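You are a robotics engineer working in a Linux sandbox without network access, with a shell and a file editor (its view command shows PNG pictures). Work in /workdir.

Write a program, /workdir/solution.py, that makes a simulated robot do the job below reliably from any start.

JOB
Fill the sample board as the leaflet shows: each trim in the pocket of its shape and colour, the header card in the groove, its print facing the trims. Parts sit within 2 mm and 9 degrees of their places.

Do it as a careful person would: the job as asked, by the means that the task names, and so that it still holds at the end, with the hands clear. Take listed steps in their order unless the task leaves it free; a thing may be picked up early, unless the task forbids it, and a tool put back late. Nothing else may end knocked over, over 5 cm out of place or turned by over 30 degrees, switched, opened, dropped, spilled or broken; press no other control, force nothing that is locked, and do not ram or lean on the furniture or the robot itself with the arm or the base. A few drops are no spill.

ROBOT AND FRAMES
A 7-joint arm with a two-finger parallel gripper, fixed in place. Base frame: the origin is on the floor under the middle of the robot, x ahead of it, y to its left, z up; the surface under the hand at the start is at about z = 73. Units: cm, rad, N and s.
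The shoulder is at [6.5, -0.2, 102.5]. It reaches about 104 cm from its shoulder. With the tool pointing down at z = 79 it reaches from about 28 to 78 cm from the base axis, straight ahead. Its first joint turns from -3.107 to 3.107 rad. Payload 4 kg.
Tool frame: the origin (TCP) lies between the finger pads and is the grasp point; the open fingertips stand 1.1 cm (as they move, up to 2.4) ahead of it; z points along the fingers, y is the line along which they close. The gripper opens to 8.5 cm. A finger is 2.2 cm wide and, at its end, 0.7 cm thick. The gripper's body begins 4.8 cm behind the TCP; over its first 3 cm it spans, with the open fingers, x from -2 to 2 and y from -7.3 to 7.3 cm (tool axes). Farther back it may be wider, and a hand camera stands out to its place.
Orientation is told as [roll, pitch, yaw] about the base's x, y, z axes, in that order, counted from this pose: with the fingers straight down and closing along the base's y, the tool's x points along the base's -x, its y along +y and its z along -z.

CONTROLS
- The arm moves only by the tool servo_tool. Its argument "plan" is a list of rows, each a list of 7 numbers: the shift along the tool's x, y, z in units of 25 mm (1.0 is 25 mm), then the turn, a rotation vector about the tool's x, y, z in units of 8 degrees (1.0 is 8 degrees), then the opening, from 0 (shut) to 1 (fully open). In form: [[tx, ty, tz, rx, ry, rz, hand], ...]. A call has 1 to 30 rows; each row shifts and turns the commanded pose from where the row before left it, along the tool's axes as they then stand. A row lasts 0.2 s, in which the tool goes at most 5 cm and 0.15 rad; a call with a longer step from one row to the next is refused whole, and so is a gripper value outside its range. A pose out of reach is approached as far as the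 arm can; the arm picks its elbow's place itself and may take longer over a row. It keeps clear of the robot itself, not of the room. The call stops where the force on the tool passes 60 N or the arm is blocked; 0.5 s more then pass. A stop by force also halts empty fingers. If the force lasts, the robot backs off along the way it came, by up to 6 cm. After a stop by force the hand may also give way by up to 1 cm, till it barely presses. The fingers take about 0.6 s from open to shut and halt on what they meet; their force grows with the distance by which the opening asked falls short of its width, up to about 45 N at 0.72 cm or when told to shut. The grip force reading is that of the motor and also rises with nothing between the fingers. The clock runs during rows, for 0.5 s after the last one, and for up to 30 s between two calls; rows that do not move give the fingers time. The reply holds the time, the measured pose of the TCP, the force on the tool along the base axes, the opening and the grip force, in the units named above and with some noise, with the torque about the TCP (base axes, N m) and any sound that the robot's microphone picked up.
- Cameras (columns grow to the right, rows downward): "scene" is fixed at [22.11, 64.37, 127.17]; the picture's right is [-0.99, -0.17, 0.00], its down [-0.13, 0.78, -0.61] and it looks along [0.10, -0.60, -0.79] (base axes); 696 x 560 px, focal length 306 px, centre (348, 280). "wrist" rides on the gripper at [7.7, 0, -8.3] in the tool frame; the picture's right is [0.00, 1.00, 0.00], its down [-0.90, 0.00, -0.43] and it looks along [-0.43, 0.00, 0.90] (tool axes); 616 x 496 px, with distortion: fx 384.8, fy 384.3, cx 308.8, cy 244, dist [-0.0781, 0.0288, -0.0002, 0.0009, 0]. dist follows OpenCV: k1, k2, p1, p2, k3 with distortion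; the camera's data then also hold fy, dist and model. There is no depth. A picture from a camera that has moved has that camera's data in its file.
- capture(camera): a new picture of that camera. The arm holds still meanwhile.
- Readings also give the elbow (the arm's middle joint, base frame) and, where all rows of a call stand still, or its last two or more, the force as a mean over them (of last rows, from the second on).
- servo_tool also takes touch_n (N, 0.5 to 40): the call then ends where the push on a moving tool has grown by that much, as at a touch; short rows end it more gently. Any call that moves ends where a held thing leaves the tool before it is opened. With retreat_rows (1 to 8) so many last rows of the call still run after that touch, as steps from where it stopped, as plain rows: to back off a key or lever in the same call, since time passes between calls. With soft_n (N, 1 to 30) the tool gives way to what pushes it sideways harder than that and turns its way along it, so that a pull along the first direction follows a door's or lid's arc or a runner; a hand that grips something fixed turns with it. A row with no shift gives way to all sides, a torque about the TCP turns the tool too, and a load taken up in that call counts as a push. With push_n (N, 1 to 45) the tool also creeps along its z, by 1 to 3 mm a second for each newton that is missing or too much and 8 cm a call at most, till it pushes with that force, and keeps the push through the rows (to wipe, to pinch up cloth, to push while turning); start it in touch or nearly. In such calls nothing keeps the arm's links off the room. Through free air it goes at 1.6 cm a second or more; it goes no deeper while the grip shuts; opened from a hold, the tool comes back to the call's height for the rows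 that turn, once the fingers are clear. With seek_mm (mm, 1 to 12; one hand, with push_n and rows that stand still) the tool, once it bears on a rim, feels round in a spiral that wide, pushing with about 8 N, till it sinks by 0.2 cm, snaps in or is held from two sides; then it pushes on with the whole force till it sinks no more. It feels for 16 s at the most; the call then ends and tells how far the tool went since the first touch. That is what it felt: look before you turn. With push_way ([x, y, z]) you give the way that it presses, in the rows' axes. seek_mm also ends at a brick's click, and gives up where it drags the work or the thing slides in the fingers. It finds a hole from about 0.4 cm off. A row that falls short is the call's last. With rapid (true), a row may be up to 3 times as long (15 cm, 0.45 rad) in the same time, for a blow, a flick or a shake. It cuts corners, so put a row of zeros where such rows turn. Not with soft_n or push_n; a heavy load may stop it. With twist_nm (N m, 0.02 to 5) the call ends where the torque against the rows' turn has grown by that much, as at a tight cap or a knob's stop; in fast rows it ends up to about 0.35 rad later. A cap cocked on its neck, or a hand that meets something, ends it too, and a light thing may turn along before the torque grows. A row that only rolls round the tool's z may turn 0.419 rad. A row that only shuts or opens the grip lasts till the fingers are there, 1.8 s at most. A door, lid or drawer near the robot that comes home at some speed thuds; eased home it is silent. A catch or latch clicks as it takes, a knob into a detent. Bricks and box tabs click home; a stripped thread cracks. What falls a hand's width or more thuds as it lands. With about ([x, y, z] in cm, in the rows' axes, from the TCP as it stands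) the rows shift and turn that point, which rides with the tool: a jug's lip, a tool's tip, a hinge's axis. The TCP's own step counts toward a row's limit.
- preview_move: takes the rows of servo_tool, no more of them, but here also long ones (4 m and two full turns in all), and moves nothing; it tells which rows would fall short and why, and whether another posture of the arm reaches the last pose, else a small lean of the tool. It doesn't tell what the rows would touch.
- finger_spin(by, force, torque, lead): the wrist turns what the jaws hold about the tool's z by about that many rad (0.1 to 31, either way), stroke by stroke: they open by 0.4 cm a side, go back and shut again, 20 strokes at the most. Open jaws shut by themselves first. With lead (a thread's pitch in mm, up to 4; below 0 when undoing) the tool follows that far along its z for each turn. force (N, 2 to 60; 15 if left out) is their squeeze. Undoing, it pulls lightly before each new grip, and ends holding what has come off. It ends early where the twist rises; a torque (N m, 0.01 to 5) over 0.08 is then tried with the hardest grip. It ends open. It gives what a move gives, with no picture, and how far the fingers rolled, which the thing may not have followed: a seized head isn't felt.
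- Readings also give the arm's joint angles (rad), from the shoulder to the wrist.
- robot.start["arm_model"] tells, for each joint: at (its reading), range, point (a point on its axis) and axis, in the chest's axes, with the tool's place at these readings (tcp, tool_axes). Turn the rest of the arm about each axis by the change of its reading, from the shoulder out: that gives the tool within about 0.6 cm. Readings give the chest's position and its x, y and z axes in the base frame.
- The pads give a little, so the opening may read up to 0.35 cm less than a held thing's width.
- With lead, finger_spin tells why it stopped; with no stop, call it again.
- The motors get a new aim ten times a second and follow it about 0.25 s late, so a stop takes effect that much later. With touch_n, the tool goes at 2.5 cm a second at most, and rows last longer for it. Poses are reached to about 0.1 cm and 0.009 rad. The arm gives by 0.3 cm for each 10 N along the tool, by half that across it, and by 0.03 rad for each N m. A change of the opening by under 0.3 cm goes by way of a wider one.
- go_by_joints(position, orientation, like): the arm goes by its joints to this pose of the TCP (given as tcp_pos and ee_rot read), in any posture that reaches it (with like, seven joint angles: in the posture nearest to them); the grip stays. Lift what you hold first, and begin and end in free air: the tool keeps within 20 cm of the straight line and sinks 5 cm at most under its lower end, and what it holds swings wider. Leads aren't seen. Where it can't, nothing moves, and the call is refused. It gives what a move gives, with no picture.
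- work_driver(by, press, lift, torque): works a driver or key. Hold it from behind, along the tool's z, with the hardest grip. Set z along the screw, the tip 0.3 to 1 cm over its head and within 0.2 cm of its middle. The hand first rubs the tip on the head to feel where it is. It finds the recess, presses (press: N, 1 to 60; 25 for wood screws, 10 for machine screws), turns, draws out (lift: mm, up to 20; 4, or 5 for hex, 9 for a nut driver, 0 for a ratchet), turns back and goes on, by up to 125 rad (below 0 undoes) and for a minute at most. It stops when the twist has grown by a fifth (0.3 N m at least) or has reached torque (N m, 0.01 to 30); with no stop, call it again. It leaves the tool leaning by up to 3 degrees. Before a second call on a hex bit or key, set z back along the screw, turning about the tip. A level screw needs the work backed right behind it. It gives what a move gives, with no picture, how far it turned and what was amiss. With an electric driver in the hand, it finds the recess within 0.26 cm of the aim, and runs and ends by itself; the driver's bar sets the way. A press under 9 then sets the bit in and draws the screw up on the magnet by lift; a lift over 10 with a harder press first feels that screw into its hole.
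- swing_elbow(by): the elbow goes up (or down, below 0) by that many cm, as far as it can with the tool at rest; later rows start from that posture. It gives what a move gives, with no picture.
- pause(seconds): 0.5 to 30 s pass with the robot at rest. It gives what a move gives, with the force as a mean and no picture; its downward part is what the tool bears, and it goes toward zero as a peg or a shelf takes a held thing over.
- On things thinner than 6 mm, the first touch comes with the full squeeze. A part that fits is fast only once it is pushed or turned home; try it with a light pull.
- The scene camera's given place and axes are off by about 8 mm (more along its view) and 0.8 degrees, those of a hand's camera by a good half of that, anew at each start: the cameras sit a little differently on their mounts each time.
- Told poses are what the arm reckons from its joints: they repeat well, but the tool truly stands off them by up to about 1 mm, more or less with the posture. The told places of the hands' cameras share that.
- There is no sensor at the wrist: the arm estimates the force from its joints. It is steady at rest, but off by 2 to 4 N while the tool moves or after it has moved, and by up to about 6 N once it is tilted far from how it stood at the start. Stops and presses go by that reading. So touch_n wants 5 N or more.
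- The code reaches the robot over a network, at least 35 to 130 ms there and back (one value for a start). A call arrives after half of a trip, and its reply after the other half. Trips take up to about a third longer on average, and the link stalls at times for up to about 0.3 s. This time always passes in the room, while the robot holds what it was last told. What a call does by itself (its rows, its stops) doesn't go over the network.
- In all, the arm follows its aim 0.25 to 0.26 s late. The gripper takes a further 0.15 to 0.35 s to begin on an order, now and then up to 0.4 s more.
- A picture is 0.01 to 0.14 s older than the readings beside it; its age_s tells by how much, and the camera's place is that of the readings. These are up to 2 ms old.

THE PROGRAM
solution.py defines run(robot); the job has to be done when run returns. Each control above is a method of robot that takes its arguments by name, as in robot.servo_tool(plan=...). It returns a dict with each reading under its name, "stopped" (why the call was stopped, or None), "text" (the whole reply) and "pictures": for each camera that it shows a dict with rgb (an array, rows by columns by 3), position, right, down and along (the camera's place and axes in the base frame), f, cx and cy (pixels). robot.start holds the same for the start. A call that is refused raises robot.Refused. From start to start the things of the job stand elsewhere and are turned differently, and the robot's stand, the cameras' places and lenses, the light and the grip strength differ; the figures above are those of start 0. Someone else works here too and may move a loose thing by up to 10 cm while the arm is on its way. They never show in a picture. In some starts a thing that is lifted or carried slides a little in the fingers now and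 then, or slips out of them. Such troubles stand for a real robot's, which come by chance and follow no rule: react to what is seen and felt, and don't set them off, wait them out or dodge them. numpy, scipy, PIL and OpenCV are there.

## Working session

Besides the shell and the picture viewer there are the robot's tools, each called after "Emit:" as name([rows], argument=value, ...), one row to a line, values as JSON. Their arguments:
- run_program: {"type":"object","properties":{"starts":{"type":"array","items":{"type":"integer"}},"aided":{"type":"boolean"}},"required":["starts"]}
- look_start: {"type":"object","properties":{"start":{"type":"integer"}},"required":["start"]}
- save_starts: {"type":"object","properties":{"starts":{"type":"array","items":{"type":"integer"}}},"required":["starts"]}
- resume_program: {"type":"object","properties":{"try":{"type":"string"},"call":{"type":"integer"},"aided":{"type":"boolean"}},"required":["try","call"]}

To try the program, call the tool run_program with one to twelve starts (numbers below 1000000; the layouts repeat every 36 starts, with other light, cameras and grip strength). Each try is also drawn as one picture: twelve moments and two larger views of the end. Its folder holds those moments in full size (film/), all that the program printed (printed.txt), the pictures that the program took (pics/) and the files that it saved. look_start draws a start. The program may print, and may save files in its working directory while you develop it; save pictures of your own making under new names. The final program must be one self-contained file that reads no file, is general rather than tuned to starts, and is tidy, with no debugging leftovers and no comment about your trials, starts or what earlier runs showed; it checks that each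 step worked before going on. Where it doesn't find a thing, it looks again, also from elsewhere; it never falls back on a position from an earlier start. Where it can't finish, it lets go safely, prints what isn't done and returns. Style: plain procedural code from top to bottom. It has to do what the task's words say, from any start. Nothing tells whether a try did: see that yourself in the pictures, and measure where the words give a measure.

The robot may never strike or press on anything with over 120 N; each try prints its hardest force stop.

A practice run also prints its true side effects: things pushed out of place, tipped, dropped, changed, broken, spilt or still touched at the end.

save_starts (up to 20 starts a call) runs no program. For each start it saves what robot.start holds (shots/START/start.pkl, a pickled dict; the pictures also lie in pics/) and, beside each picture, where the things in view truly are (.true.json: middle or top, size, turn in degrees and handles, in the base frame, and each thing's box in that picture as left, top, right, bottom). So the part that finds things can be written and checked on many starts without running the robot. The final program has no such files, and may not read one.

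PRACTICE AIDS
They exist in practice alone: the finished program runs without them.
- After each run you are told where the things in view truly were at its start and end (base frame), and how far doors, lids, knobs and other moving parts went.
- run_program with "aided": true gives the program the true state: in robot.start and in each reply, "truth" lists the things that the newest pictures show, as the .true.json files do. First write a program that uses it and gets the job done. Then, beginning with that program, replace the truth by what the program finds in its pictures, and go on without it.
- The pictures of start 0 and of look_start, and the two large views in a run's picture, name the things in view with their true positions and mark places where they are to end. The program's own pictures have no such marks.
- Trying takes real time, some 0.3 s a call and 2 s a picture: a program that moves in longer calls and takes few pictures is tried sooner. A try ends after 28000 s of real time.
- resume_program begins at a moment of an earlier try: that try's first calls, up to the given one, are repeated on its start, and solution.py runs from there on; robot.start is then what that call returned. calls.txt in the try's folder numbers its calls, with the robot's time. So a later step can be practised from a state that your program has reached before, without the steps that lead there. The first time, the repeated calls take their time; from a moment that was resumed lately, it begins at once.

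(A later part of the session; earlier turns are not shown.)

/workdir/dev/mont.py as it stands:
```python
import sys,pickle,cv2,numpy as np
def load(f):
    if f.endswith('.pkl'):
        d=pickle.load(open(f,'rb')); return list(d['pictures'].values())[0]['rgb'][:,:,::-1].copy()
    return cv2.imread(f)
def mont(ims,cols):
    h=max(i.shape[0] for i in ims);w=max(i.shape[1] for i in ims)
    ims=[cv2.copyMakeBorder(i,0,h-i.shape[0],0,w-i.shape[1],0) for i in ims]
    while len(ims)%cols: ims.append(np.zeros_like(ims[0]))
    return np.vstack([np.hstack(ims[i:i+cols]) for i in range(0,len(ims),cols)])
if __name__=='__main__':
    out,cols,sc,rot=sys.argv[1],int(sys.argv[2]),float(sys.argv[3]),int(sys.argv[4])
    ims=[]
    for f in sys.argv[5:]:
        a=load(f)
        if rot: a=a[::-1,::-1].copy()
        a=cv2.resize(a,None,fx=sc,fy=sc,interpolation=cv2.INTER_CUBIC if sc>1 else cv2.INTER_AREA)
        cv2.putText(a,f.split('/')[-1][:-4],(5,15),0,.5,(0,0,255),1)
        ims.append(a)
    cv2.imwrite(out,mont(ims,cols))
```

View /workdir/v/a.png

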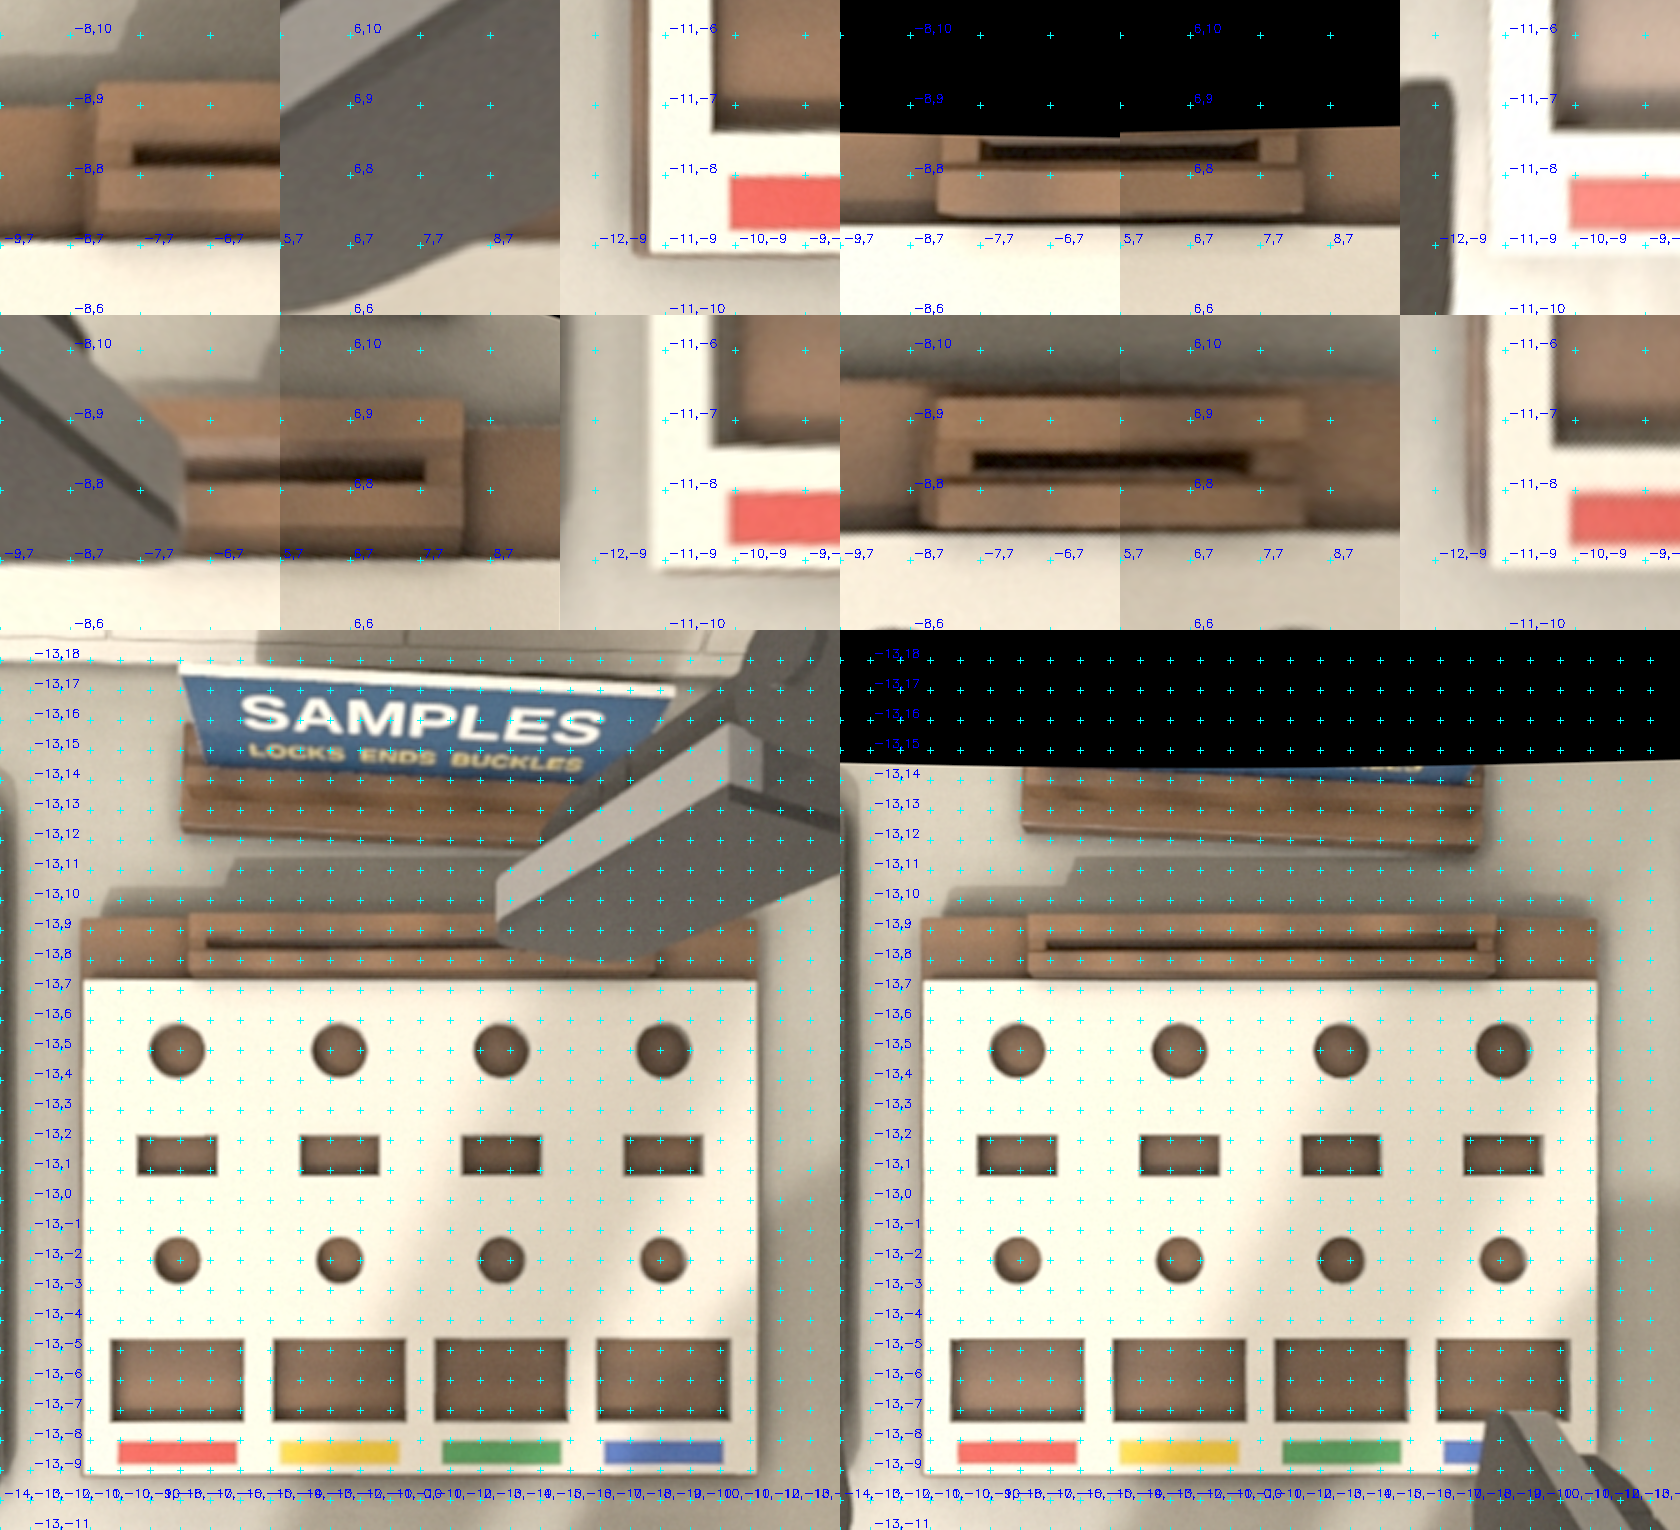

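```bash
cd /workdir; mkdir -p parts; cat > parts/00_head.py <<'EOF'
"""Fill the sample board in the leaflet's order: drum locks, twin locks, bell ends, buckles, card.

Lengths are in cm and angles in rad. A pose is a 4 x 4 matrix. The board's frame lies in the
middle of its face, x along the rows and y toward the groove. A part's frame lies in the middle
of its foot, z toward its top.
"""
from types import SimpleNamespace

import cv2
import numpy as np
from scipy.ndimage import map_coordinates
from scipy.optimize import least_squares
from scipy.spatial.transform import Rotation

DEG = np.pi / 180
UP = np.array([0.0, 0.0, 1.0])

# The robot.
TOOL_DOWN = np.diag([-1.0, 1.0, -1.0])
FULL_OPENING = 8.53
ROUGH_TABLE_Z = 73.0

# The board: each kind's row, and the length and width of its pockets.
COLOURS = ("red", "yellow", "green", "blue")
KINDS = ("drum lock", "twin lock", "bell end", "buckle")
ROUND = ("drum lock", "bell end")
COLUMN_X = (-8.1, -2.7, 2.7, 8.1)
POCKETS = {"drum lock": (5.0, 1.9, 1.9), "twin lock": (1.5, 2.7, 1.4),
           "bell end": (-2.0, 1.6, 1.6), "buckle": (-6.0, 4.5, 2.8)}
STRIPE = (-8.4, 4.0, 0.8)
FACE_HEIGHT = 1.8
POCKET_DEPTH = 0.4
GROOVE_Y = 8.4
GROOVE_RIM = 0.4
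TRAY_FLOOR = 0.4

# The parts.
SIZES = {"drum lock": (1.8, 1.8, 2.8), "twin lock": (2.6, 1.3, 2.6), "bell end": (1.5, 1.5, 2.0),
         "buckle": (4.4, 2.7, 1.2), "card": (14.0, 0.3, 5.5)}


# ---------------------------------------------------------------- geometry

def turn(vector):
    return cv2.Rodrigues(np.asarray(vector, float))[0]


def turn_vector(rotation):
    return Rotation.from_matrix(rotation).as_rotvec()


def pose_of(position=(0, 0, 0), rotation=np.eye(3)):
    pose = np.eye(4)
    pose[:3, :3] = rotation
    pose[:3, 3] = position
    return pose


def level_pose(position, yaw):
    return pose_of(position, turn(UP * yaw))


def inverse(pose):
    return pose_of(-pose[:3, :3].T @ pose[:3, 3], pose[:3, :3].T)


def shifted(pose, by):
    return pose_of(pose[:3, 3] + by, pose[:3, :3])


def carry(pose, points):
    return np.asarray(points, float) @ pose[:3, :3].T + pose[:3, 3]


def heading(vector):
    return np.arctan2(vector[1], vector[0])


def wrap(angle, period=2 * np.pi):
    return (angle + period / 2) % period - period / 2


def unit(vectors):
    return vectors / np.maximum(np.linalg.norm(vectors, axis=-1, keepdims=True), 1e-9)


def apart(a, b):
    """Distance and angle between two poses."""
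    return (np.linalg.norm(a[:3, 3] - b[:3, 3]),
            np.linalg.norm(turn_vector(a[:3, :3].T @ b[:3, :3])))


def grid(xs, ys, z=0.0):
    x, y = np.meshgrid(xs, ys)
    return np.stack([x, y, np.full(x.shape, float(z))], -1)


EOF
cat > parts/10_camera.py <<'EOF'
# ---------------------------------------------------------------- cameras

def make_view(picture, correction=np.eye(4)):
    """A picture with its camera's lens and pose; correction makes up for the camera's mount."""
    axes = np.array([picture["right"], picture["down"], picture["along"]], float).T
    told = pose_of(picture["position"], Rotation.from_matrix(axes).as_matrix())
    rgb = np.asarray(picture["rgb"]).astype(np.float32)
    return SimpleNamespace(
        rgb=balanced(rgb), told=told, pose=told @ correction,
        focal=np.array([picture["f"], picture.get("fy", picture["f"])], float),
        centre=np.array([picture["cx"], picture["cy"]], float),
        dist=np.array(picture.get("dist", np.zeros(5)), float),
        hidden=np.zeros(rgb.shape[:2], np.uint8))


def balanced(rgb):
    """The picture without its colour cast, judged from its pale parts."""
    pixels = rgb[::4, ::4].reshape(-1, 3)
    high, low = pixels.max(1), pixels.min(1)
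    pale = pixels[(high > 50) & (high < 250) & (low > 0.62 * high)]
    if len(pale) < 200:
        return rgb
    return rgb / np.median(pale / pale.mean(1, keepdims=True), axis=0)


def project(view, points):
    local = (points - view.pose[:3, 3]) @ view.pose[:3, :3]
    depth = np.maximum(local[..., 2], 0.1)
    x, y = local[..., 0] / depth, local[..., 1] / depth
    k1, k2, p1, p2, k3 = view.dist
    r2 = np.minimum(x * x + y * y, 2.0)
    gain = 1 + r2 * (k1 + r2 * (k2 + r2 * k3)) + 2 * np.clip(p1 * y + p2 * x, -0.1, 0.1)
    return np.stack([x * gain + p2 * r2, y * gain + p1 * r2], -1) * view.focal + view.centre


def rays(view, pixels):
    flat = ((np.asarray(pixels, float) - view.centre) / view.focal).reshape(-1, 1, 2)
    flat = cv2.undistortPoints(flat, np.eye(3), view.dist).reshape(-1, 2)
    return np.c_[flat, np.ones(len(flat))] @ view.pose[:3, :3].T


def at_height(view, pixels, z):
    ways = rays(view, pixels)
    lengths = (z - view.pose[2, 3]) / np.minimum(ways[:, 2], -1e-3)
    return view.pose[:3, 3] + ways * lengths[:, None]


def in_sight(view, pixels, border=3):
    rows, columns = view.hidden.shape
    u, v = pixels[..., 0], pixels[..., 1]
    inside = (u >= border) & (u < columns - 1 - border) & (v >= border) & (v < rows - 1 - border)
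    u, v = np.where(inside, u + 0.5, 0).astype(int), np.where(inside, v + 0.5, 0).astype(int)
    return inside & (view.hidden[v, u] == 0)


def sample(image, pixels):
    pixels = np.clip(pixels, -10, 4000).astype(np.float32)
    return cv2.remap(image, pixels[..., 0], pixels[..., 1], cv2.INTER_LINEAR,
                     borderMode=cv2.BORDER_REPLICATE)


def profiles(view, pixels, normals, reach):
    """Colours along each normal, every half pixel."""
    steps = np.arange(-reach - 2.5, reach + 2.6, 0.5)
    return steps, sample(view.rgb, pixels[:, None] + steps[None, :, None] * normals[:, None])


def steepest_rise(steps, values):
    """Where each profile rises most, to a fraction of a pixel, and the index of that place."""
    slope = np.zeros_like(values)
    slope[:, 1:-1] = values[:, 2:] - values[:, :-2]
    peak = 5 + slope[:, 5:-5].argmax(1)
    near = peak[:, None] + np.arange(-3, 4)
    weights = np.take_along_axis(slope, near, 1)
    weights = np.maximum(weights - 0.3 * weights[:, 3:4], 1e-6)
    return (steps[near] * weights).sum(1) / weights.sum(1), peak


EOF
cat > parts/20_board.py <<'EOF'
# ---------------------------------------------------------------- seeing the board

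def board_pattern(points):
    """1 where the board's face is white and 0 in its pockets and stripes and round it."""
    x, y = points[..., 0], points[..., 1]
    white = (abs(x) < 11.2) & (y > -9.15) & (y < 7.35)
    off = abs(abs(abs(x) - 5.4) - 2.7)
    for kind, (row, length, width) in [*POCKETS.items(), ("stripe", STRIPE)]:
        if kind in ROUND:
            white &= np.hypot(off, y - row) > length / 2
        else:
            white &= (off > length / 2) | (abs(y - row) > width / 2)
    return white.astype(np.float32)


def detail(image):
    return cv2.GaussianBlur(image, (0, 0), 0.9) - cv2.GaussianBlur(image, (0, 0), 3.0)


def spot_board(view, face_z, middle=(50.0, 0.0), span=(45.0, 75.0), yaws=range(0, 360, 4)):
    """The best match of the board's pattern in a view: its score and the rough pose."""
    cell = 0.4
    ground = grid(np.arange(-span[0], span[0], cell) + middle[0],
                  np.arange(-span[1], span[1], cell) + middle[1], face_z)
    pixels = project(view, ground)
    seen = cv2.erode(in_sight(view, pixels).astype(np.uint8), np.ones((5, 5)))
    flat = detail(np.log(sample(view.rgb.min(2), pixels) + 15)) * seen
    flat += 0.03 * (np.indices(flat.shape).sum(0) % 2).astype(np.float32)
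    half = 36
    patch = grid(np.arange(-half, half + 1) * cell, np.arange(-half, half + 1) * cell)

    def match(yaw):
        local = patch @ turn(UP * yaw)
        inner = (abs(local[..., 0]) < 11) & (abs(local[..., 1]) < 9)
        scores = cv2.matchTemplate(flat, detail(board_pattern(local)) * inner, cv2.TM_CCORR_NORMED)
        _, score, _, (column, row) = cv2.minMaxLoc(scores)
        return score, yaw, row + half, column + half

    best = max(match(yaw * DEG) for yaw in yaws)
    score, yaw, row, column = max(match(best[1] + step * DEG) for step in range(-2, 3))
    return score, level_pose(ground[row, column], yaw)


def board_outline(taken=()):
    """Points on the rims of the stripes and free pockets, and their ways onto the white face."""
    points, ways = [], []
    for column, x in enumerate(COLUMN_X):
        for kind, (y, length, width) in [*POCKETS.items(), ("stripe", STRIPE)]:
            if (column, kind) in taken:
                continue
            if kind in ROUND:
                for angle in np.arange(16) * np.pi / 8:
                    ways.append([np.cos(angle), np.sin(angle), 0])
                    points.append([x, y, 0] + np.array(ways[-1]) * length / 2)
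                continue
            for side in (-1, 1):
                for along in np.linspace(-1, 1, int(length * 1.6)) * (length / 2 - 0.35):
                    points.append([x + along, y + side * width / 2, 0])
                    ways.append([0, side, 0])
                for along in np.linspace(-1, 1, int(width + 2)) * (width / 2 - 0.3):
                    points.append([x + side * length / 2, y + along, 0])
                    ways.append([side, 0, 0])
    return np.array(points), np.array(ways, float)


def board_edges(view, board, reach, taken=()):
    """The rim points that show in a view: board points, their pixels and the edge normals."""
    points, ways = board_outline(taken)
    pixels = project(view, carry(board, points))
    along = project(view, carry(board, points + 0.01 * np.cross(UP, ways))) - pixels
    normals = unit(along[:, ::-1] * [-1, 1])
    steps, colours = profiles(view, pixels, normals, reach)
    paleness = colours.min(2)
    offsets, peak = steepest_rise(steps, paleness)
    index = np.arange(len(points))
    dark, light = paleness[index, peak - 4], paleness[index, peak + 4]
    good = (dark < 0.7 * light) & (light > 0.75 * colours[index, peak + 5].max(1)) & (light > 50)
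    good &= in_sight(view, pixels - normals * reach) & in_sight(view, pixels + normals * reach)
    return points[good], (pixels + normals * offsets[:, None])[good], normals[good]


def edge_misses(view, pose, edges):
    points, pixels, normals = edges
    return ((project(view, carry(pose, points)) - pixels) * normals).sum(1)


def fit_board(view, board, taken=(), reaches=(8, 4, 2)):
    """The board's pose refined on the rims in one view, or None if they don't agree with it."""
    start, change = board, np.zeros(5)

    def moved(x):
        return start @ level_pose(x[:3], x[3] / 10)

    for reach in reaches:
        edges = board_edges(view, board, reach, taken)
        if len(edges[0]) < 25:
            return None
        change = least_squares(
            lambda x: np.r_[edge_misses(view, moved(x), edges) + x[4], x * [1, 1, 3, 1, 2]],
            change, loss="cauchy", f_scale=reach / 5).x
        board = moved(change)
    agree = abs(edge_misses(view, board, edges) + change[4]) < 0.7
    spread = np.linalg.eigvalsh(edges[2][agree].T @ edges[2][agree])[0]
    return board if agree.mean() > 0.7 and spread > 5 else None


def calibrate(views, boards, face_z):
    """The hand camera's error on its mount, and the board's pose, from views all round it."""
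    edges = [board_edges(view, board, 2) for view, board in zip(views, boards)]

    def unpack(x):
        return pose_of(x[:3], turn(x[3:6] / 20)), level_pose([x[6], x[7], face_z], x[8] / 10)

    def misses(x):
        correction, board = unpack(x)
        for view in views:
            view.pose = view.told @ correction
        return np.concatenate([edge_misses(view, board, seen) + x[9]
                               for view, seen in zip(views, edges)] + [x[:6]])

    guess = np.r_[np.zeros(6), boards[0][:2, 3], 10 * heading(boards[0][:, 0]), 0]
    best = least_squares(misses, least_squares(misses, guess).x, loss="soft_l1").x
    return (*unpack(best), np.median(abs(misses(best))))


EOF
cat > dev/build.sh <<'EOF'
cd /workdir; cat parts/[0-9]*.py > dev/sol.py
EOF
sh dev/build.sh; cat > dev/t_spot.py <<'EOF'
from sol import *
import pickle,time,json
from mont import mont
np.set_printoptions(suppress=True,precision=2)
out={}
for s in range(24):
    d=pickle.load(open(f'/workdir/shots/{s}/start.pkl','rb'));line=f'{s}'
    for c in ('scene','wrist'):
        v=make_view(d['pictures'][c]);t=time.time()
        sc,b=spot_board(v,74.8);f=fit_board(v,b,reaches=(8,4,2) if c=='wrist' else (2,2))
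        line+=f' | {c} {sc:.2f} {b[:2,3]} {heading(b[:,0])/DEG:.0f} '+(f'{f[:3,3]} {heading(f[:,0])/DEG:.1f}' if f is not None else 'None')+f' {time.time()-t:.1f}s'
        out[s,c]=(sc,b,f)
    print(line)
pickle.dump(out,open('/workdir/dev/boards.pkl','wb'))
EOF
python3 dev/t_spot.py
```

```text
0 | scene 0.80 [51.8 31.4] -44 [51.34 31.99 75.84] -44.4 0.2s | wrist 0.74 [50.6 30.6] -45 [50.12 30.83 75.11] -44.9 0.2s
1 | scene 0.70 [53.8 25.4] -44 [53.64 25.59 74.81] -44.4 0.2s | wrist 0.79 [53.8 27.4] -45 [53.57 27.18 75.07] -45.5 0.2s
2 | scene 0.78 [43.4 37. ] -44 [43.47 37.28 76.74] -44.8 0.1s | wrist 0.79 [43.8 37.4] -44 [43.73 37.47 74.78] -44.5 0.2s
3 | scene 0.75 [47.4 -3.8] -90 [47.71 -3.5  74.07] -89.9 0.2s | wrist 0.83 [46.6 -4.6] -91 [46.7  -4.52 75.  ] -90.3 0.2s
4 | scene 0.67 [42.2 35. ] -46 [42.72 36.62 73.67] -45.2 0.1s | wrist 0.70 [43.  37.4] -44 [43.24 37.51 74.58] -45.1 0.1s
5 | scene 0.79 [51.4 35.4] -45 [52.08 34.87 73.52] -44.8 0.2s | wrist 0.73 [54.2 34.2] -45 [53.98 34.24 74.85] -44.7 0.2s
6 | scene 0.79 [42.6 38.6] -45 [43.49 38.   73.7 ] -44.6 0.2s | wrist 0.88 [43.4 37.8] -45 [43.35 37.81 74.74] -44.9 0.1s
7 | scene 0.65 [44.6 25. ] -44 [45.42 26.88 73.41] -44.4 0.1s | wrist 0.56 [50.2 28.2] 136 None 0.2s
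8 | scene 0.64 [37.4 34.2] -43 [37.52 34.07 74.78] -43.8 0.1s | wrist 0.70 [39.8 34.6] -46 [39.89 34.42 75.27] -44.9 0.1s
9 | scene 0.79 [46.2 26.2] -44 [46.39 25.83 74.5 ] -44.0 0.1s | wrist 0.32 [47.4  3. ] 134 None 0.2s
10 | scene 0.75 [44.2 31. ] -44 [43.09 31.58 76.26] -43.7 0.1s | wrist 0.76 [43.  30.2] -45 [42.84 30.37 74.75] -44.8 0.2s
11 | scene 0.76 [47.8 -9.4] -90 [47.72 -9.54 75.05] -89.8 0.1s | wrist 0.78 [47.8 -9. ] -90 [48.01 -9.23 74.09] -89.7 0.2s
12 | scene 0.74 [52.6 27.4] -90 [52.8  26.26 73.4 ] -90.1 0.1s | wrist 0.70 [51.4 25.4] -90 [52.03 25.32 74.44] -90.2 0.2s
13 | scene 0.84 [47.8 42.2] -44 [48.06 42.13 74.57] -44.8 0.2s | wrist 0.33 [ 78.2 -32.2] 145 None 0.2s
14 | scene 0.74 [ 49. -19.] -91 [ 48.66 -19.76  75.97] -90.9 0.2s | wrist 0.82 [ 46.6 -19.8] -91 [ 46.42 -19.57  75.36] -90.5 0.1s
15 | scene 0.69 [42.2 36.2] -89 [42.36 36.1  74.82] -89.4 0.1s | wrist 0.69 [41.8 35.4] -90 [42.14 35.71 74.2 ] -89.6 0.1s
16 | scene 0.77 [38.6 33. ] -46 [38.42 33.25 76.28] -45.4 0.1s | wrist 0.29 [53.8 -5. ] -44 None 0.2s
17 | scene 0.74 [46.2 41. ] -90 [46.72 40.76 73.96] -89.8 0.2s | wrist 0.43 [46.6 41. ] -88 [46.75 40.79 75.21] -89.9 0.1s
18 | scene 0.74 [ 47.4 -15.4] -91 [ 47.63 -14.72  74.01] -91.0 0.1s | wrist 0.78 [ 47.4 -13.8] -90 [ 47.2  -13.79  74.93] -90.0 0.2s
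19 | scene 0.78 [35.8 37.8] -45 [36.27 37.12 73.8 ] -44.0 0.2s | wrist 0.33 [35.4 37.4] -43 [35.6  37.31 75.44] -45.3 0.2s
20 | scene 0.68 [ 47.8 -14.2] -90 [ 48.1  -14.21  74.7 ] -89.6 0.2s | wrist 0.72 [ 47.  -14.6] -91 [ 47.15 -14.39  74.99] -89.9 0.2s
21 | scene 0.63 [51.4 30.6] -45 [51.26 30.65 74.78] -45.1 0.2s | wrist 0.31 [59.  10.6] 43 None 0.2s
22 | scene 0.81 [46.2 33.4] -45 [46.42 33.15 74.35] -44.9 0.2s | wrist 0.34 [59.8 18.6] 43 [60.38 19.32 73.3 ] 44.8 0.2s
23 | scene 0.86 [43.  30.6] -44 [42.78 30.88 75.63] -44.8 0.2s | wrist 0.83 [43.4 30.2] -45 [43.44 30.21 74.51] -44.8 0.2s
```

```bash
cd /workdir; cat > dev/t_lay.py <<'EOF'
from sol import *
import pickle,time,json
from mont import mont
out=pickle.load(open('/workdir/dev/boards.pkl','rb'))
k=3.6;G=grid(np.arange(-60,60,1/k),np.arange(40,-30,-1/k),-1.8)
ims=[];big=np.full((700,1200,3),255,np.uint8);col=dict(red=(0,0,255),yellow=(0,180,220),green=(0,160,0),blue=(255,0,0))
for x in range(-60,60,10): cv2.line(big,((x+60)*10,0),((x+60)*10,700),(220,220,220));cv2.putText(big,str(x),((x+60)*10,12),0,.4,(0,0,0))
for y in range(-30,40,10): cv2.line(big,(0,(40-y)*10),(1200,(40-y)*10),(220,220,220));cv2.putText(big,str(y),(0,(40-y)*10),0,.4,(0,0,0))
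H={c:[] for c in col}
for s in range(24):
    d=pickle.load(open(f'/workdir/shots/{s}/start.pkl','rb'))
    v=make_view(d['pictures']['scene']);b=out[s,'scene'][2]
    im=sample(v.rgb,project(v,carry(b,G))).clip(0,255).astype(np.uint8)[:,:,::-1].copy();cv2.putText(im,str(s),(5,20),0,.7,(0,0,255),2)
    for x in range(-60,60,10):
        for y in range(-30,40,10): cv2.drawMarker(im,(int((x+60)*k),int((40-y)*k)),(255,0,255),0,4)
    if s in (0,2,3,5,6,9,10,11,12,13,14,16,17,19,22,23): ims.append(im)
    if out[s,'wrist'][0]>.6: b=out[s,'wrist'][2]
    T={}
    for c in ['scene','wrist']:
        for x in json.load(open(f'/workdir/shots/{s}/pics/000_{c}.true.json'))['things']: T[x['name']]=x
    P=[]
    for n,x in T.items():
        p=carry(inverse(b),x['centre'])
        if n.split()[0] in col: P.append(p[:2]);cv2.circle(big,(int((p[0]+60)*10),int((40-p[1])*10)),9 if x['tilt'] else 6 if 'buckle' in n else 3,col[n.split()[0]],1 if x['tilt'] else -1)
        else: print(s,n,p.round(1),round(x['yaw']-heading(b[:,0])/DEG))
    P=np.array(P);D=np.linalg.norm(P[:,None]-P,axis=2)+np.eye(len(P))*99
    print(s,'min gap',D.min().round(1),'shoulder',carry(inverse(b),[6,0,102.5])[:2].round(),end=' ; ')
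cv2.imwrite('v/a.png',mont(ims,4));cv2.imwrite('v/b.png',big)
EOF
python3 dev/t_lay.py
```

```text
0 min gap 3.7 shoulder [ -9. -53.] ; 1 header card [ 4.9 15.3  1.4] 5
1 min gap 6.2 shoulder [-14. -53.] ; 2 min gap 4.4 shoulder [ -1. -53.] ; 3 min gap 3.9 shoulder [ -4. -41.] ; 4 header card [-0.1 15.5  1.9] 4
4 black trim tray [20.8  2.  -1.1] 0
4 min gap 5.3 shoulder [  0. -53.] ; 5 header card [ 3.4 14.1  1.7] 1
5 min gap 5.1 shoulder [-10. -58.] ; 6 min gap 4.9 shoulder [  0. -53.] ; 7 header card [ 1.3 17.9  3.1] -12
7 min gap 3.9 shoulder [ -9. -47.] ; 8 header card [-4.5 17.5  1.2] -1
8 sample board [ 0.1 -0.2 -1.1] 0
8 min gap 6.2 shoulder [  0. -48.] ; 9 min gap 5.2 shoulder [-11. -47.] ; 10 min gap 4.4 shoulder [ -5. -48.] ; 11 min gap 7.0 shoulder [ -9. -42.] ; 12 min gap 4.2 shoulder [ 26. -46.] ; 13 min gap 5.5 shoulder [ -0. -60.] ; 14 header card [ 0.1 15.2  1.1] -9
14 min gap 4.2 shoulder [-19. -41.] ; 15 header card [-2.8 15.9  2.3] -15
15 black trim tray [20.5  1.7 -0.7] 0
15 sample board [-0.3  0.2  0. ] 0
15 min gap 6.4 shoulder [ 35. -36.] ; 16 min gap 4.7 shoulder [  1. -46.] ; 17 min gap 6.3 shoulder [ 41. -41.] ; 18 min gap 4.4 shoulder [-14. -41.] ; 19 min gap 5.4 shoulder [  4. -48.] ; 20 min gap 5.4 shoulder [-14. -41.] ; 21 header card [-2.4 13.4  1.7] 3
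21 black trim tray [19.7  0.2 -1.3] 1
21 folded teal t-shirt [44.2  0.9  1.3] 1
21 min gap 6.2 shoulder [-10. -54.] ; 22 min gap 5.4 shoulder [ -5. -52.] ; 23 min gap 6.6 shoulder [ -5. -48.] ; 
```

View /workdir/v/a.png

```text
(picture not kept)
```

View /workdir/v/b.png

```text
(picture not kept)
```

```bash
cd /workdir; cat > parts/50_arm.py <<'EOF'
# ---------------------------------------------------------------- the arm and the hand

def hand_pose(position, yaw, pitch=0.0):
    """Fingers down, turned by yaw; a pitch above 0 leans the hand away from its camera's side."""
    return pose_of(position, turn(UP * yaw) @ turn([0, pitch, 0]) @ TOOL_DOWN)


def tool_pose(reply):
    rotation = Rotation.from_euler("xyz", reply["ee_rot"]).as_matrix()
    return pose_of(reply["tcp_pos"], rotation @ TOOL_DOWN)


def tip_reach(opening):
    """How far the fingertips stand ahead of the TCP: they swing on links 5.75 cm long."""
    return np.sqrt(5.75 ** 2 - (opening / 2 - 0.57) ** 2) - 3.3


def measure_arm(start):
    model = start["arm_model"]
    points = np.array(model["point"] + [model["tcp"]], float) + start["chest position"]
    lengths = np.linalg.norm(np.diff(points[[1, 3, 5, 7]], axis=0), axis=1)
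    return SimpleNamespace(shoulder=np.r_[points[0, :2], points[1, 2]],
                           upper=lengths[0], fore=lengths[1], hand=lengths[2])


def wrist_of(arm, pose):
    return pose[:3, 3] - arm.hand * pose[:3, 2] - arm.shoulder


def last_joint(arm, pose):
    """The last joint's angle at a pose with the elbow up, or None where that is out of reach."""
    wrist = wrist_of(arm, pose)
    span = np.linalg.norm(wrist)
    if not 26.0 < span < arm.upper + arm.fore - 1.8:
        return None
    side = unit(np.array([-wrist[1], wrist[0], 0]))
    droop = np.arccos((span ** 2 + arm.fore ** 2 - arm.upper ** 2) / (2 * span * arm.fore))
    fore = turn(side * droop) @ wrist / span @ pose[:3, :3]
    hinge = unit(np.array([fore[1], -fore[0], 0]))
    angle = np.arctan2(hinge[0], -hinge[1])
    bend = np.arccos(np.clip(fore[2], -1, 1))
    if 12 * DEG < bend < 110 * DEG and pose[:3, :3] @ hinge @ side > 0.2 and abs(angle) < 167 * DEG:
        return angle
    return None


def lean_and_yaw(pose):
    axis = np.array([pose[1, 2], -pose[0, 2], 0])
    lean = unit(axis) * np.arctan2(np.linalg.norm(axis), -pose[2, 2])
    return lean, heading((turn(-lean) @ pose[:3, :3] @ TOOL_DOWN)[:, 0])


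def yaw_change(job, start, end):
    """The turn about the vertical between two poses that keeps the last joint in its range."""
    joint = last_joint(job.arm, end)
    change = lean_and_yaw(end)[1] - lean_and_yaw(start)[1]
    if joint is None:
        return wrap(change)
    expected = joint - job.reply["joint angles"][6] + wrap(
        heading(wrist_of(job.arm, end)) - heading(wrist_of(job.arm, start)))
    return expected + wrap(change - expected)


def line(start, end, step=4.5, spin=None):
    """Poses from start to end, one for each row; spin is the turn about the vertical."""
    (lean, yaw), (end_lean, end_yaw) = lean_and_yaw(start), lean_and_yaw(end)
    spin = wrap(end_yaw - yaw) if spin is None else spin
    shift = end[:3, 3] - start[:3, 3]
    angle = np.hypot(spin, np.linalg.norm(end_lean - lean))
    count = 1 + int(max(np.linalg.norm(shift) / step, angle / 0.12))
    return [pose_of(start[:3, 3] + shift * t,
                    turn(lean + (end_lean - lean) * t) @ turn(UP * (yaw + spin * t)) @ TOOL_DOWN)
            for t in np.arange(1, count + 1) / count]


def send(job, poses, **options):
    """Move through the poses, one row each. True if nothing stopped the arm."""
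    for first in range(0, len(poses), 30):
        rows = []
        for pose in poses[first:first + 30]:
            step = inverse(job.aim) @ pose
            rows.append(np.r_[step[:3, 3] / 2.5, turn_vector(step[:3, :3]) / (8 * DEG),
                              min(job.opening / FULL_OPENING, 1.0)].tolist())
            job.aim = pose
        job.reply = job.robot.servo_tool(plan=rows, **options)
        job.tool = tool_pose(job.reply)
        distance, angle = apart(job.aim, job.tool)
        if job.reply["stopped"] or distance > 0.5 or angle > 0.04:
            if "touch_n" not in options: print("   STOP", job.reply["stopped"], round(distance, 2), round(angle, 3), job.reply["joint angles"])  #DBG
            job.aim = job.tool
            return False
    return True


def glide(job, pose, step=4.5):
    return send(job, line(job.aim, pose, step) + [pose])


def set_opening(job, opening):
    job.opening = opening
    send(job, [job.aim] * 3)


def feel_along(job, shift, step):
    """Shift the tool until it touches something. True if it did."""
    start, way = job.aim, unit(shift)
    if send(job, line(start, shifted(start, shift), step), touch_n=5):
        return False
    job.aim = shifted(start, way * ((job.tool[:3, 3] - start[:3, 3]) @ way))
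    return True


def finger_blocks(opening):
    """Each finger's tip, back and links, as pairs of sections (z, half x, inner y, outer y)."""
    tip, half = tip_reach(opening), opening / 2
    sections = [(tip, 1.1, half, half + 0.7), (tip - 1.2, 1.1, half, half + 1.3),
                (tip - 3.7, 1.1, half, half + 1.5), (tip - 4.7, 1.5, half + 0.1, half + 3.2),
                (-4.8, 2.0, 0.4 * half + 0.4, 5.3 + 0.45 * half), (-7.8, 2.0, 0.5, 6.3 + 0.25 * half)]
    return [np.array([[sign * x, side * y, z] for z, x, *ys in pair for y in ys for sign in (-1, 1)])
            for side in (-1, 1) for pair in zip(sections, sections[1:])]


def cover(image, view, points, value=1):
    outline = cv2.convexHull(np.clip(project(view, points), -3000, 3000).astype(np.float32))
    cv2.fillConvexPoly(image, np.round(outline * 16).astype(np.int32), value, shift=4)


def look(job):
    """A picture from the hand's camera, with the tool's pose and the fingers masked."""
    view = make_view(job.robot.capture(camera="wrist")["pictures"]["wrist"], job.correction)
    view.tool = job.tool if job.mount is None else view.told @ inverse(job.mount)
    for block in finger_blocks(job.reply["opening"]):
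        cover(view.hidden, view, carry(view.tool, block))
    if job.mount is None:
        view.hidden = cv2.dilate(view.hidden, np.ones((41, 41)))
    return view


EOF
cat > dev/tail.py <<'EOF'


# ---- development only: record every reply
import pickle as _pk, time as _tm, traceback as _tb
np.set_printoptions(suppress=True, precision=2, linewidth=200)
_run = run
TRUTH = {}
class _Rec:
    def __init__(s, robot):
        s.r = robot; s.start = robot.start; s.Refused = robot.Refused; s.log = []; s.keep('start', {}, robot.start)
    def keep(s, name, kw, r):
        d = dict(r); d['pictures'] = {c: {k: v for k, v in p.items() if k != 'rgb'} for c, p in r.get('pictures', {}).items()}
        s.log.append((name, kw, d))
        if r.get('pictures'):
            for t in r.get('truth') or []: TRUTH[t['name']] = t
    def __getattr__(s, name):
        def f(**kw):
            r = getattr(s.r, name)(**kw); s.keep(name, kw, r); return r
        return f
def run(robot):
    rec = _Rec(robot); t = _tm.time()
    try: _run(rec)
    finally:
        _pk.dump(rec.log, open('log.pkl', 'wb')); print('real', round(_tm.time() - t), 'cpu', round(_tm.process_time()))
EOF
cat > dev/survey_test.py <<'EOF'
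def viewpoint(job, mount, target, distance, yaw, pitch):
    best=None
    for dy in range(-180,180,15):
        for p in range(-20,55,5):
            R=hand_pose((0,0,0),yaw+dy*DEG,p*DEG);cam=R@mount
            pose=shifted(R,target-cam[:3,2]*distance-cam[:3,3])
            cost=abs(dy)+6*abs(p-pitch/DEG)
            if last_joint(job.arm,pose) is not None and (best is None or cost<best[0]): best=(cost,pose)
    return best[1]
def run(robot):
    st=robot.start
    job=SimpleNamespace(robot=robot,reply=st,tool=tool_pose(st),aim=tool_pose(st),opening=8.53,arm=measure_arm(st),mount=None,correction=np.eye(4))
    mount=inverse(job.tool)@make_view(st['pictures']['wrist']).told
    sc,board=spot_board(make_view(st['pictures']['scene']),74.8)
    def fly(p):
        send(job,line(job.aim,p,spin=yaw_change(job,job.aim,p))+[p]);print('fly',np.array(apart(p,job.tool)),round(last_joint(job.arm,p),2),job.reply['joint angles'])
    az=heading(board[:3,3]-job.arm.shoulder);sg=1 if st['joint angles'][6]>0 else -1
    views=[];boards=[]
    for a,p,d in ((135,15,30),(65,0,23),(0,20,25),(-65,0,23),(-135,0,23)):
        fly(viewpoint(job,mount,board[:3,3],d,az+np.pi+sg*a*DEG,p*DEG));v=look(job)
        sc,board=spot_board(v,74.8,board[:2,3],(24,24));board=fit_board(v,board);views.append(v);boards.append(board);print(sc,board[:3,3])
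    job.correction,board,err=calibrate(views,boards,74.8);print(job.correction[:3,3],turn_vector(job.correction[:3,:3])/DEG,board[:3,3],heading(board[:,0])/DEG,err)
    for v in views: m=inverse(v.tool)@v.told;print(m[:3,3],turn_vector(m[:3,:3])/DEG)
    job.mount=mount
    job.opening=0
    fly(hand_pose(carry(board,[0,-.25,5]),lean_and_yaw(job.aim)[1]));glide(job,shifted(job.aim,-UP*1.8))
    feel_along(job,-UP*2,.1);z=job.tool[2,3]-tip_reach(0);print('face',z,job.reply['contact_force'])
    glide(job,shifted(job.aim,UP*10));job.opening=8.53
    job.correction,board,err=calibrate(views,boards,z);print(job.correction[:3,3],turn_vector(job.correction[:3,:3])/DEG,board[:3,3],heading(board[:,0])/DEG,err)
    V=[]
    for x,y in ((0,-12),(-24,-12),(-24,3),(-24,18),(0,17),(22,18),(22,3),(22,-12)):
        t=carry(board,[x,y,-1.8]);fly(viewpoint(job,mount,t,33,heading(t-job.arm.shoulder)+np.pi,25*DEG));V.append(look(job))
    for v in views+V: v.rgb=v.rgb.astype(np.float16)
    _pk.dump(dict(views=views+V,board=board,truth=TRUTH,correction=job.correction,mount=mount,arm=job.arm),open('survey.pkl','wb'))
EOF
sh dev/build.sh; cat dev/sol.py dev/survey_test.py dev/tail.py > solution.py; df -h . | tail -1
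```

```text
/dev/vda        252G  1.6G   80G   2% /
```

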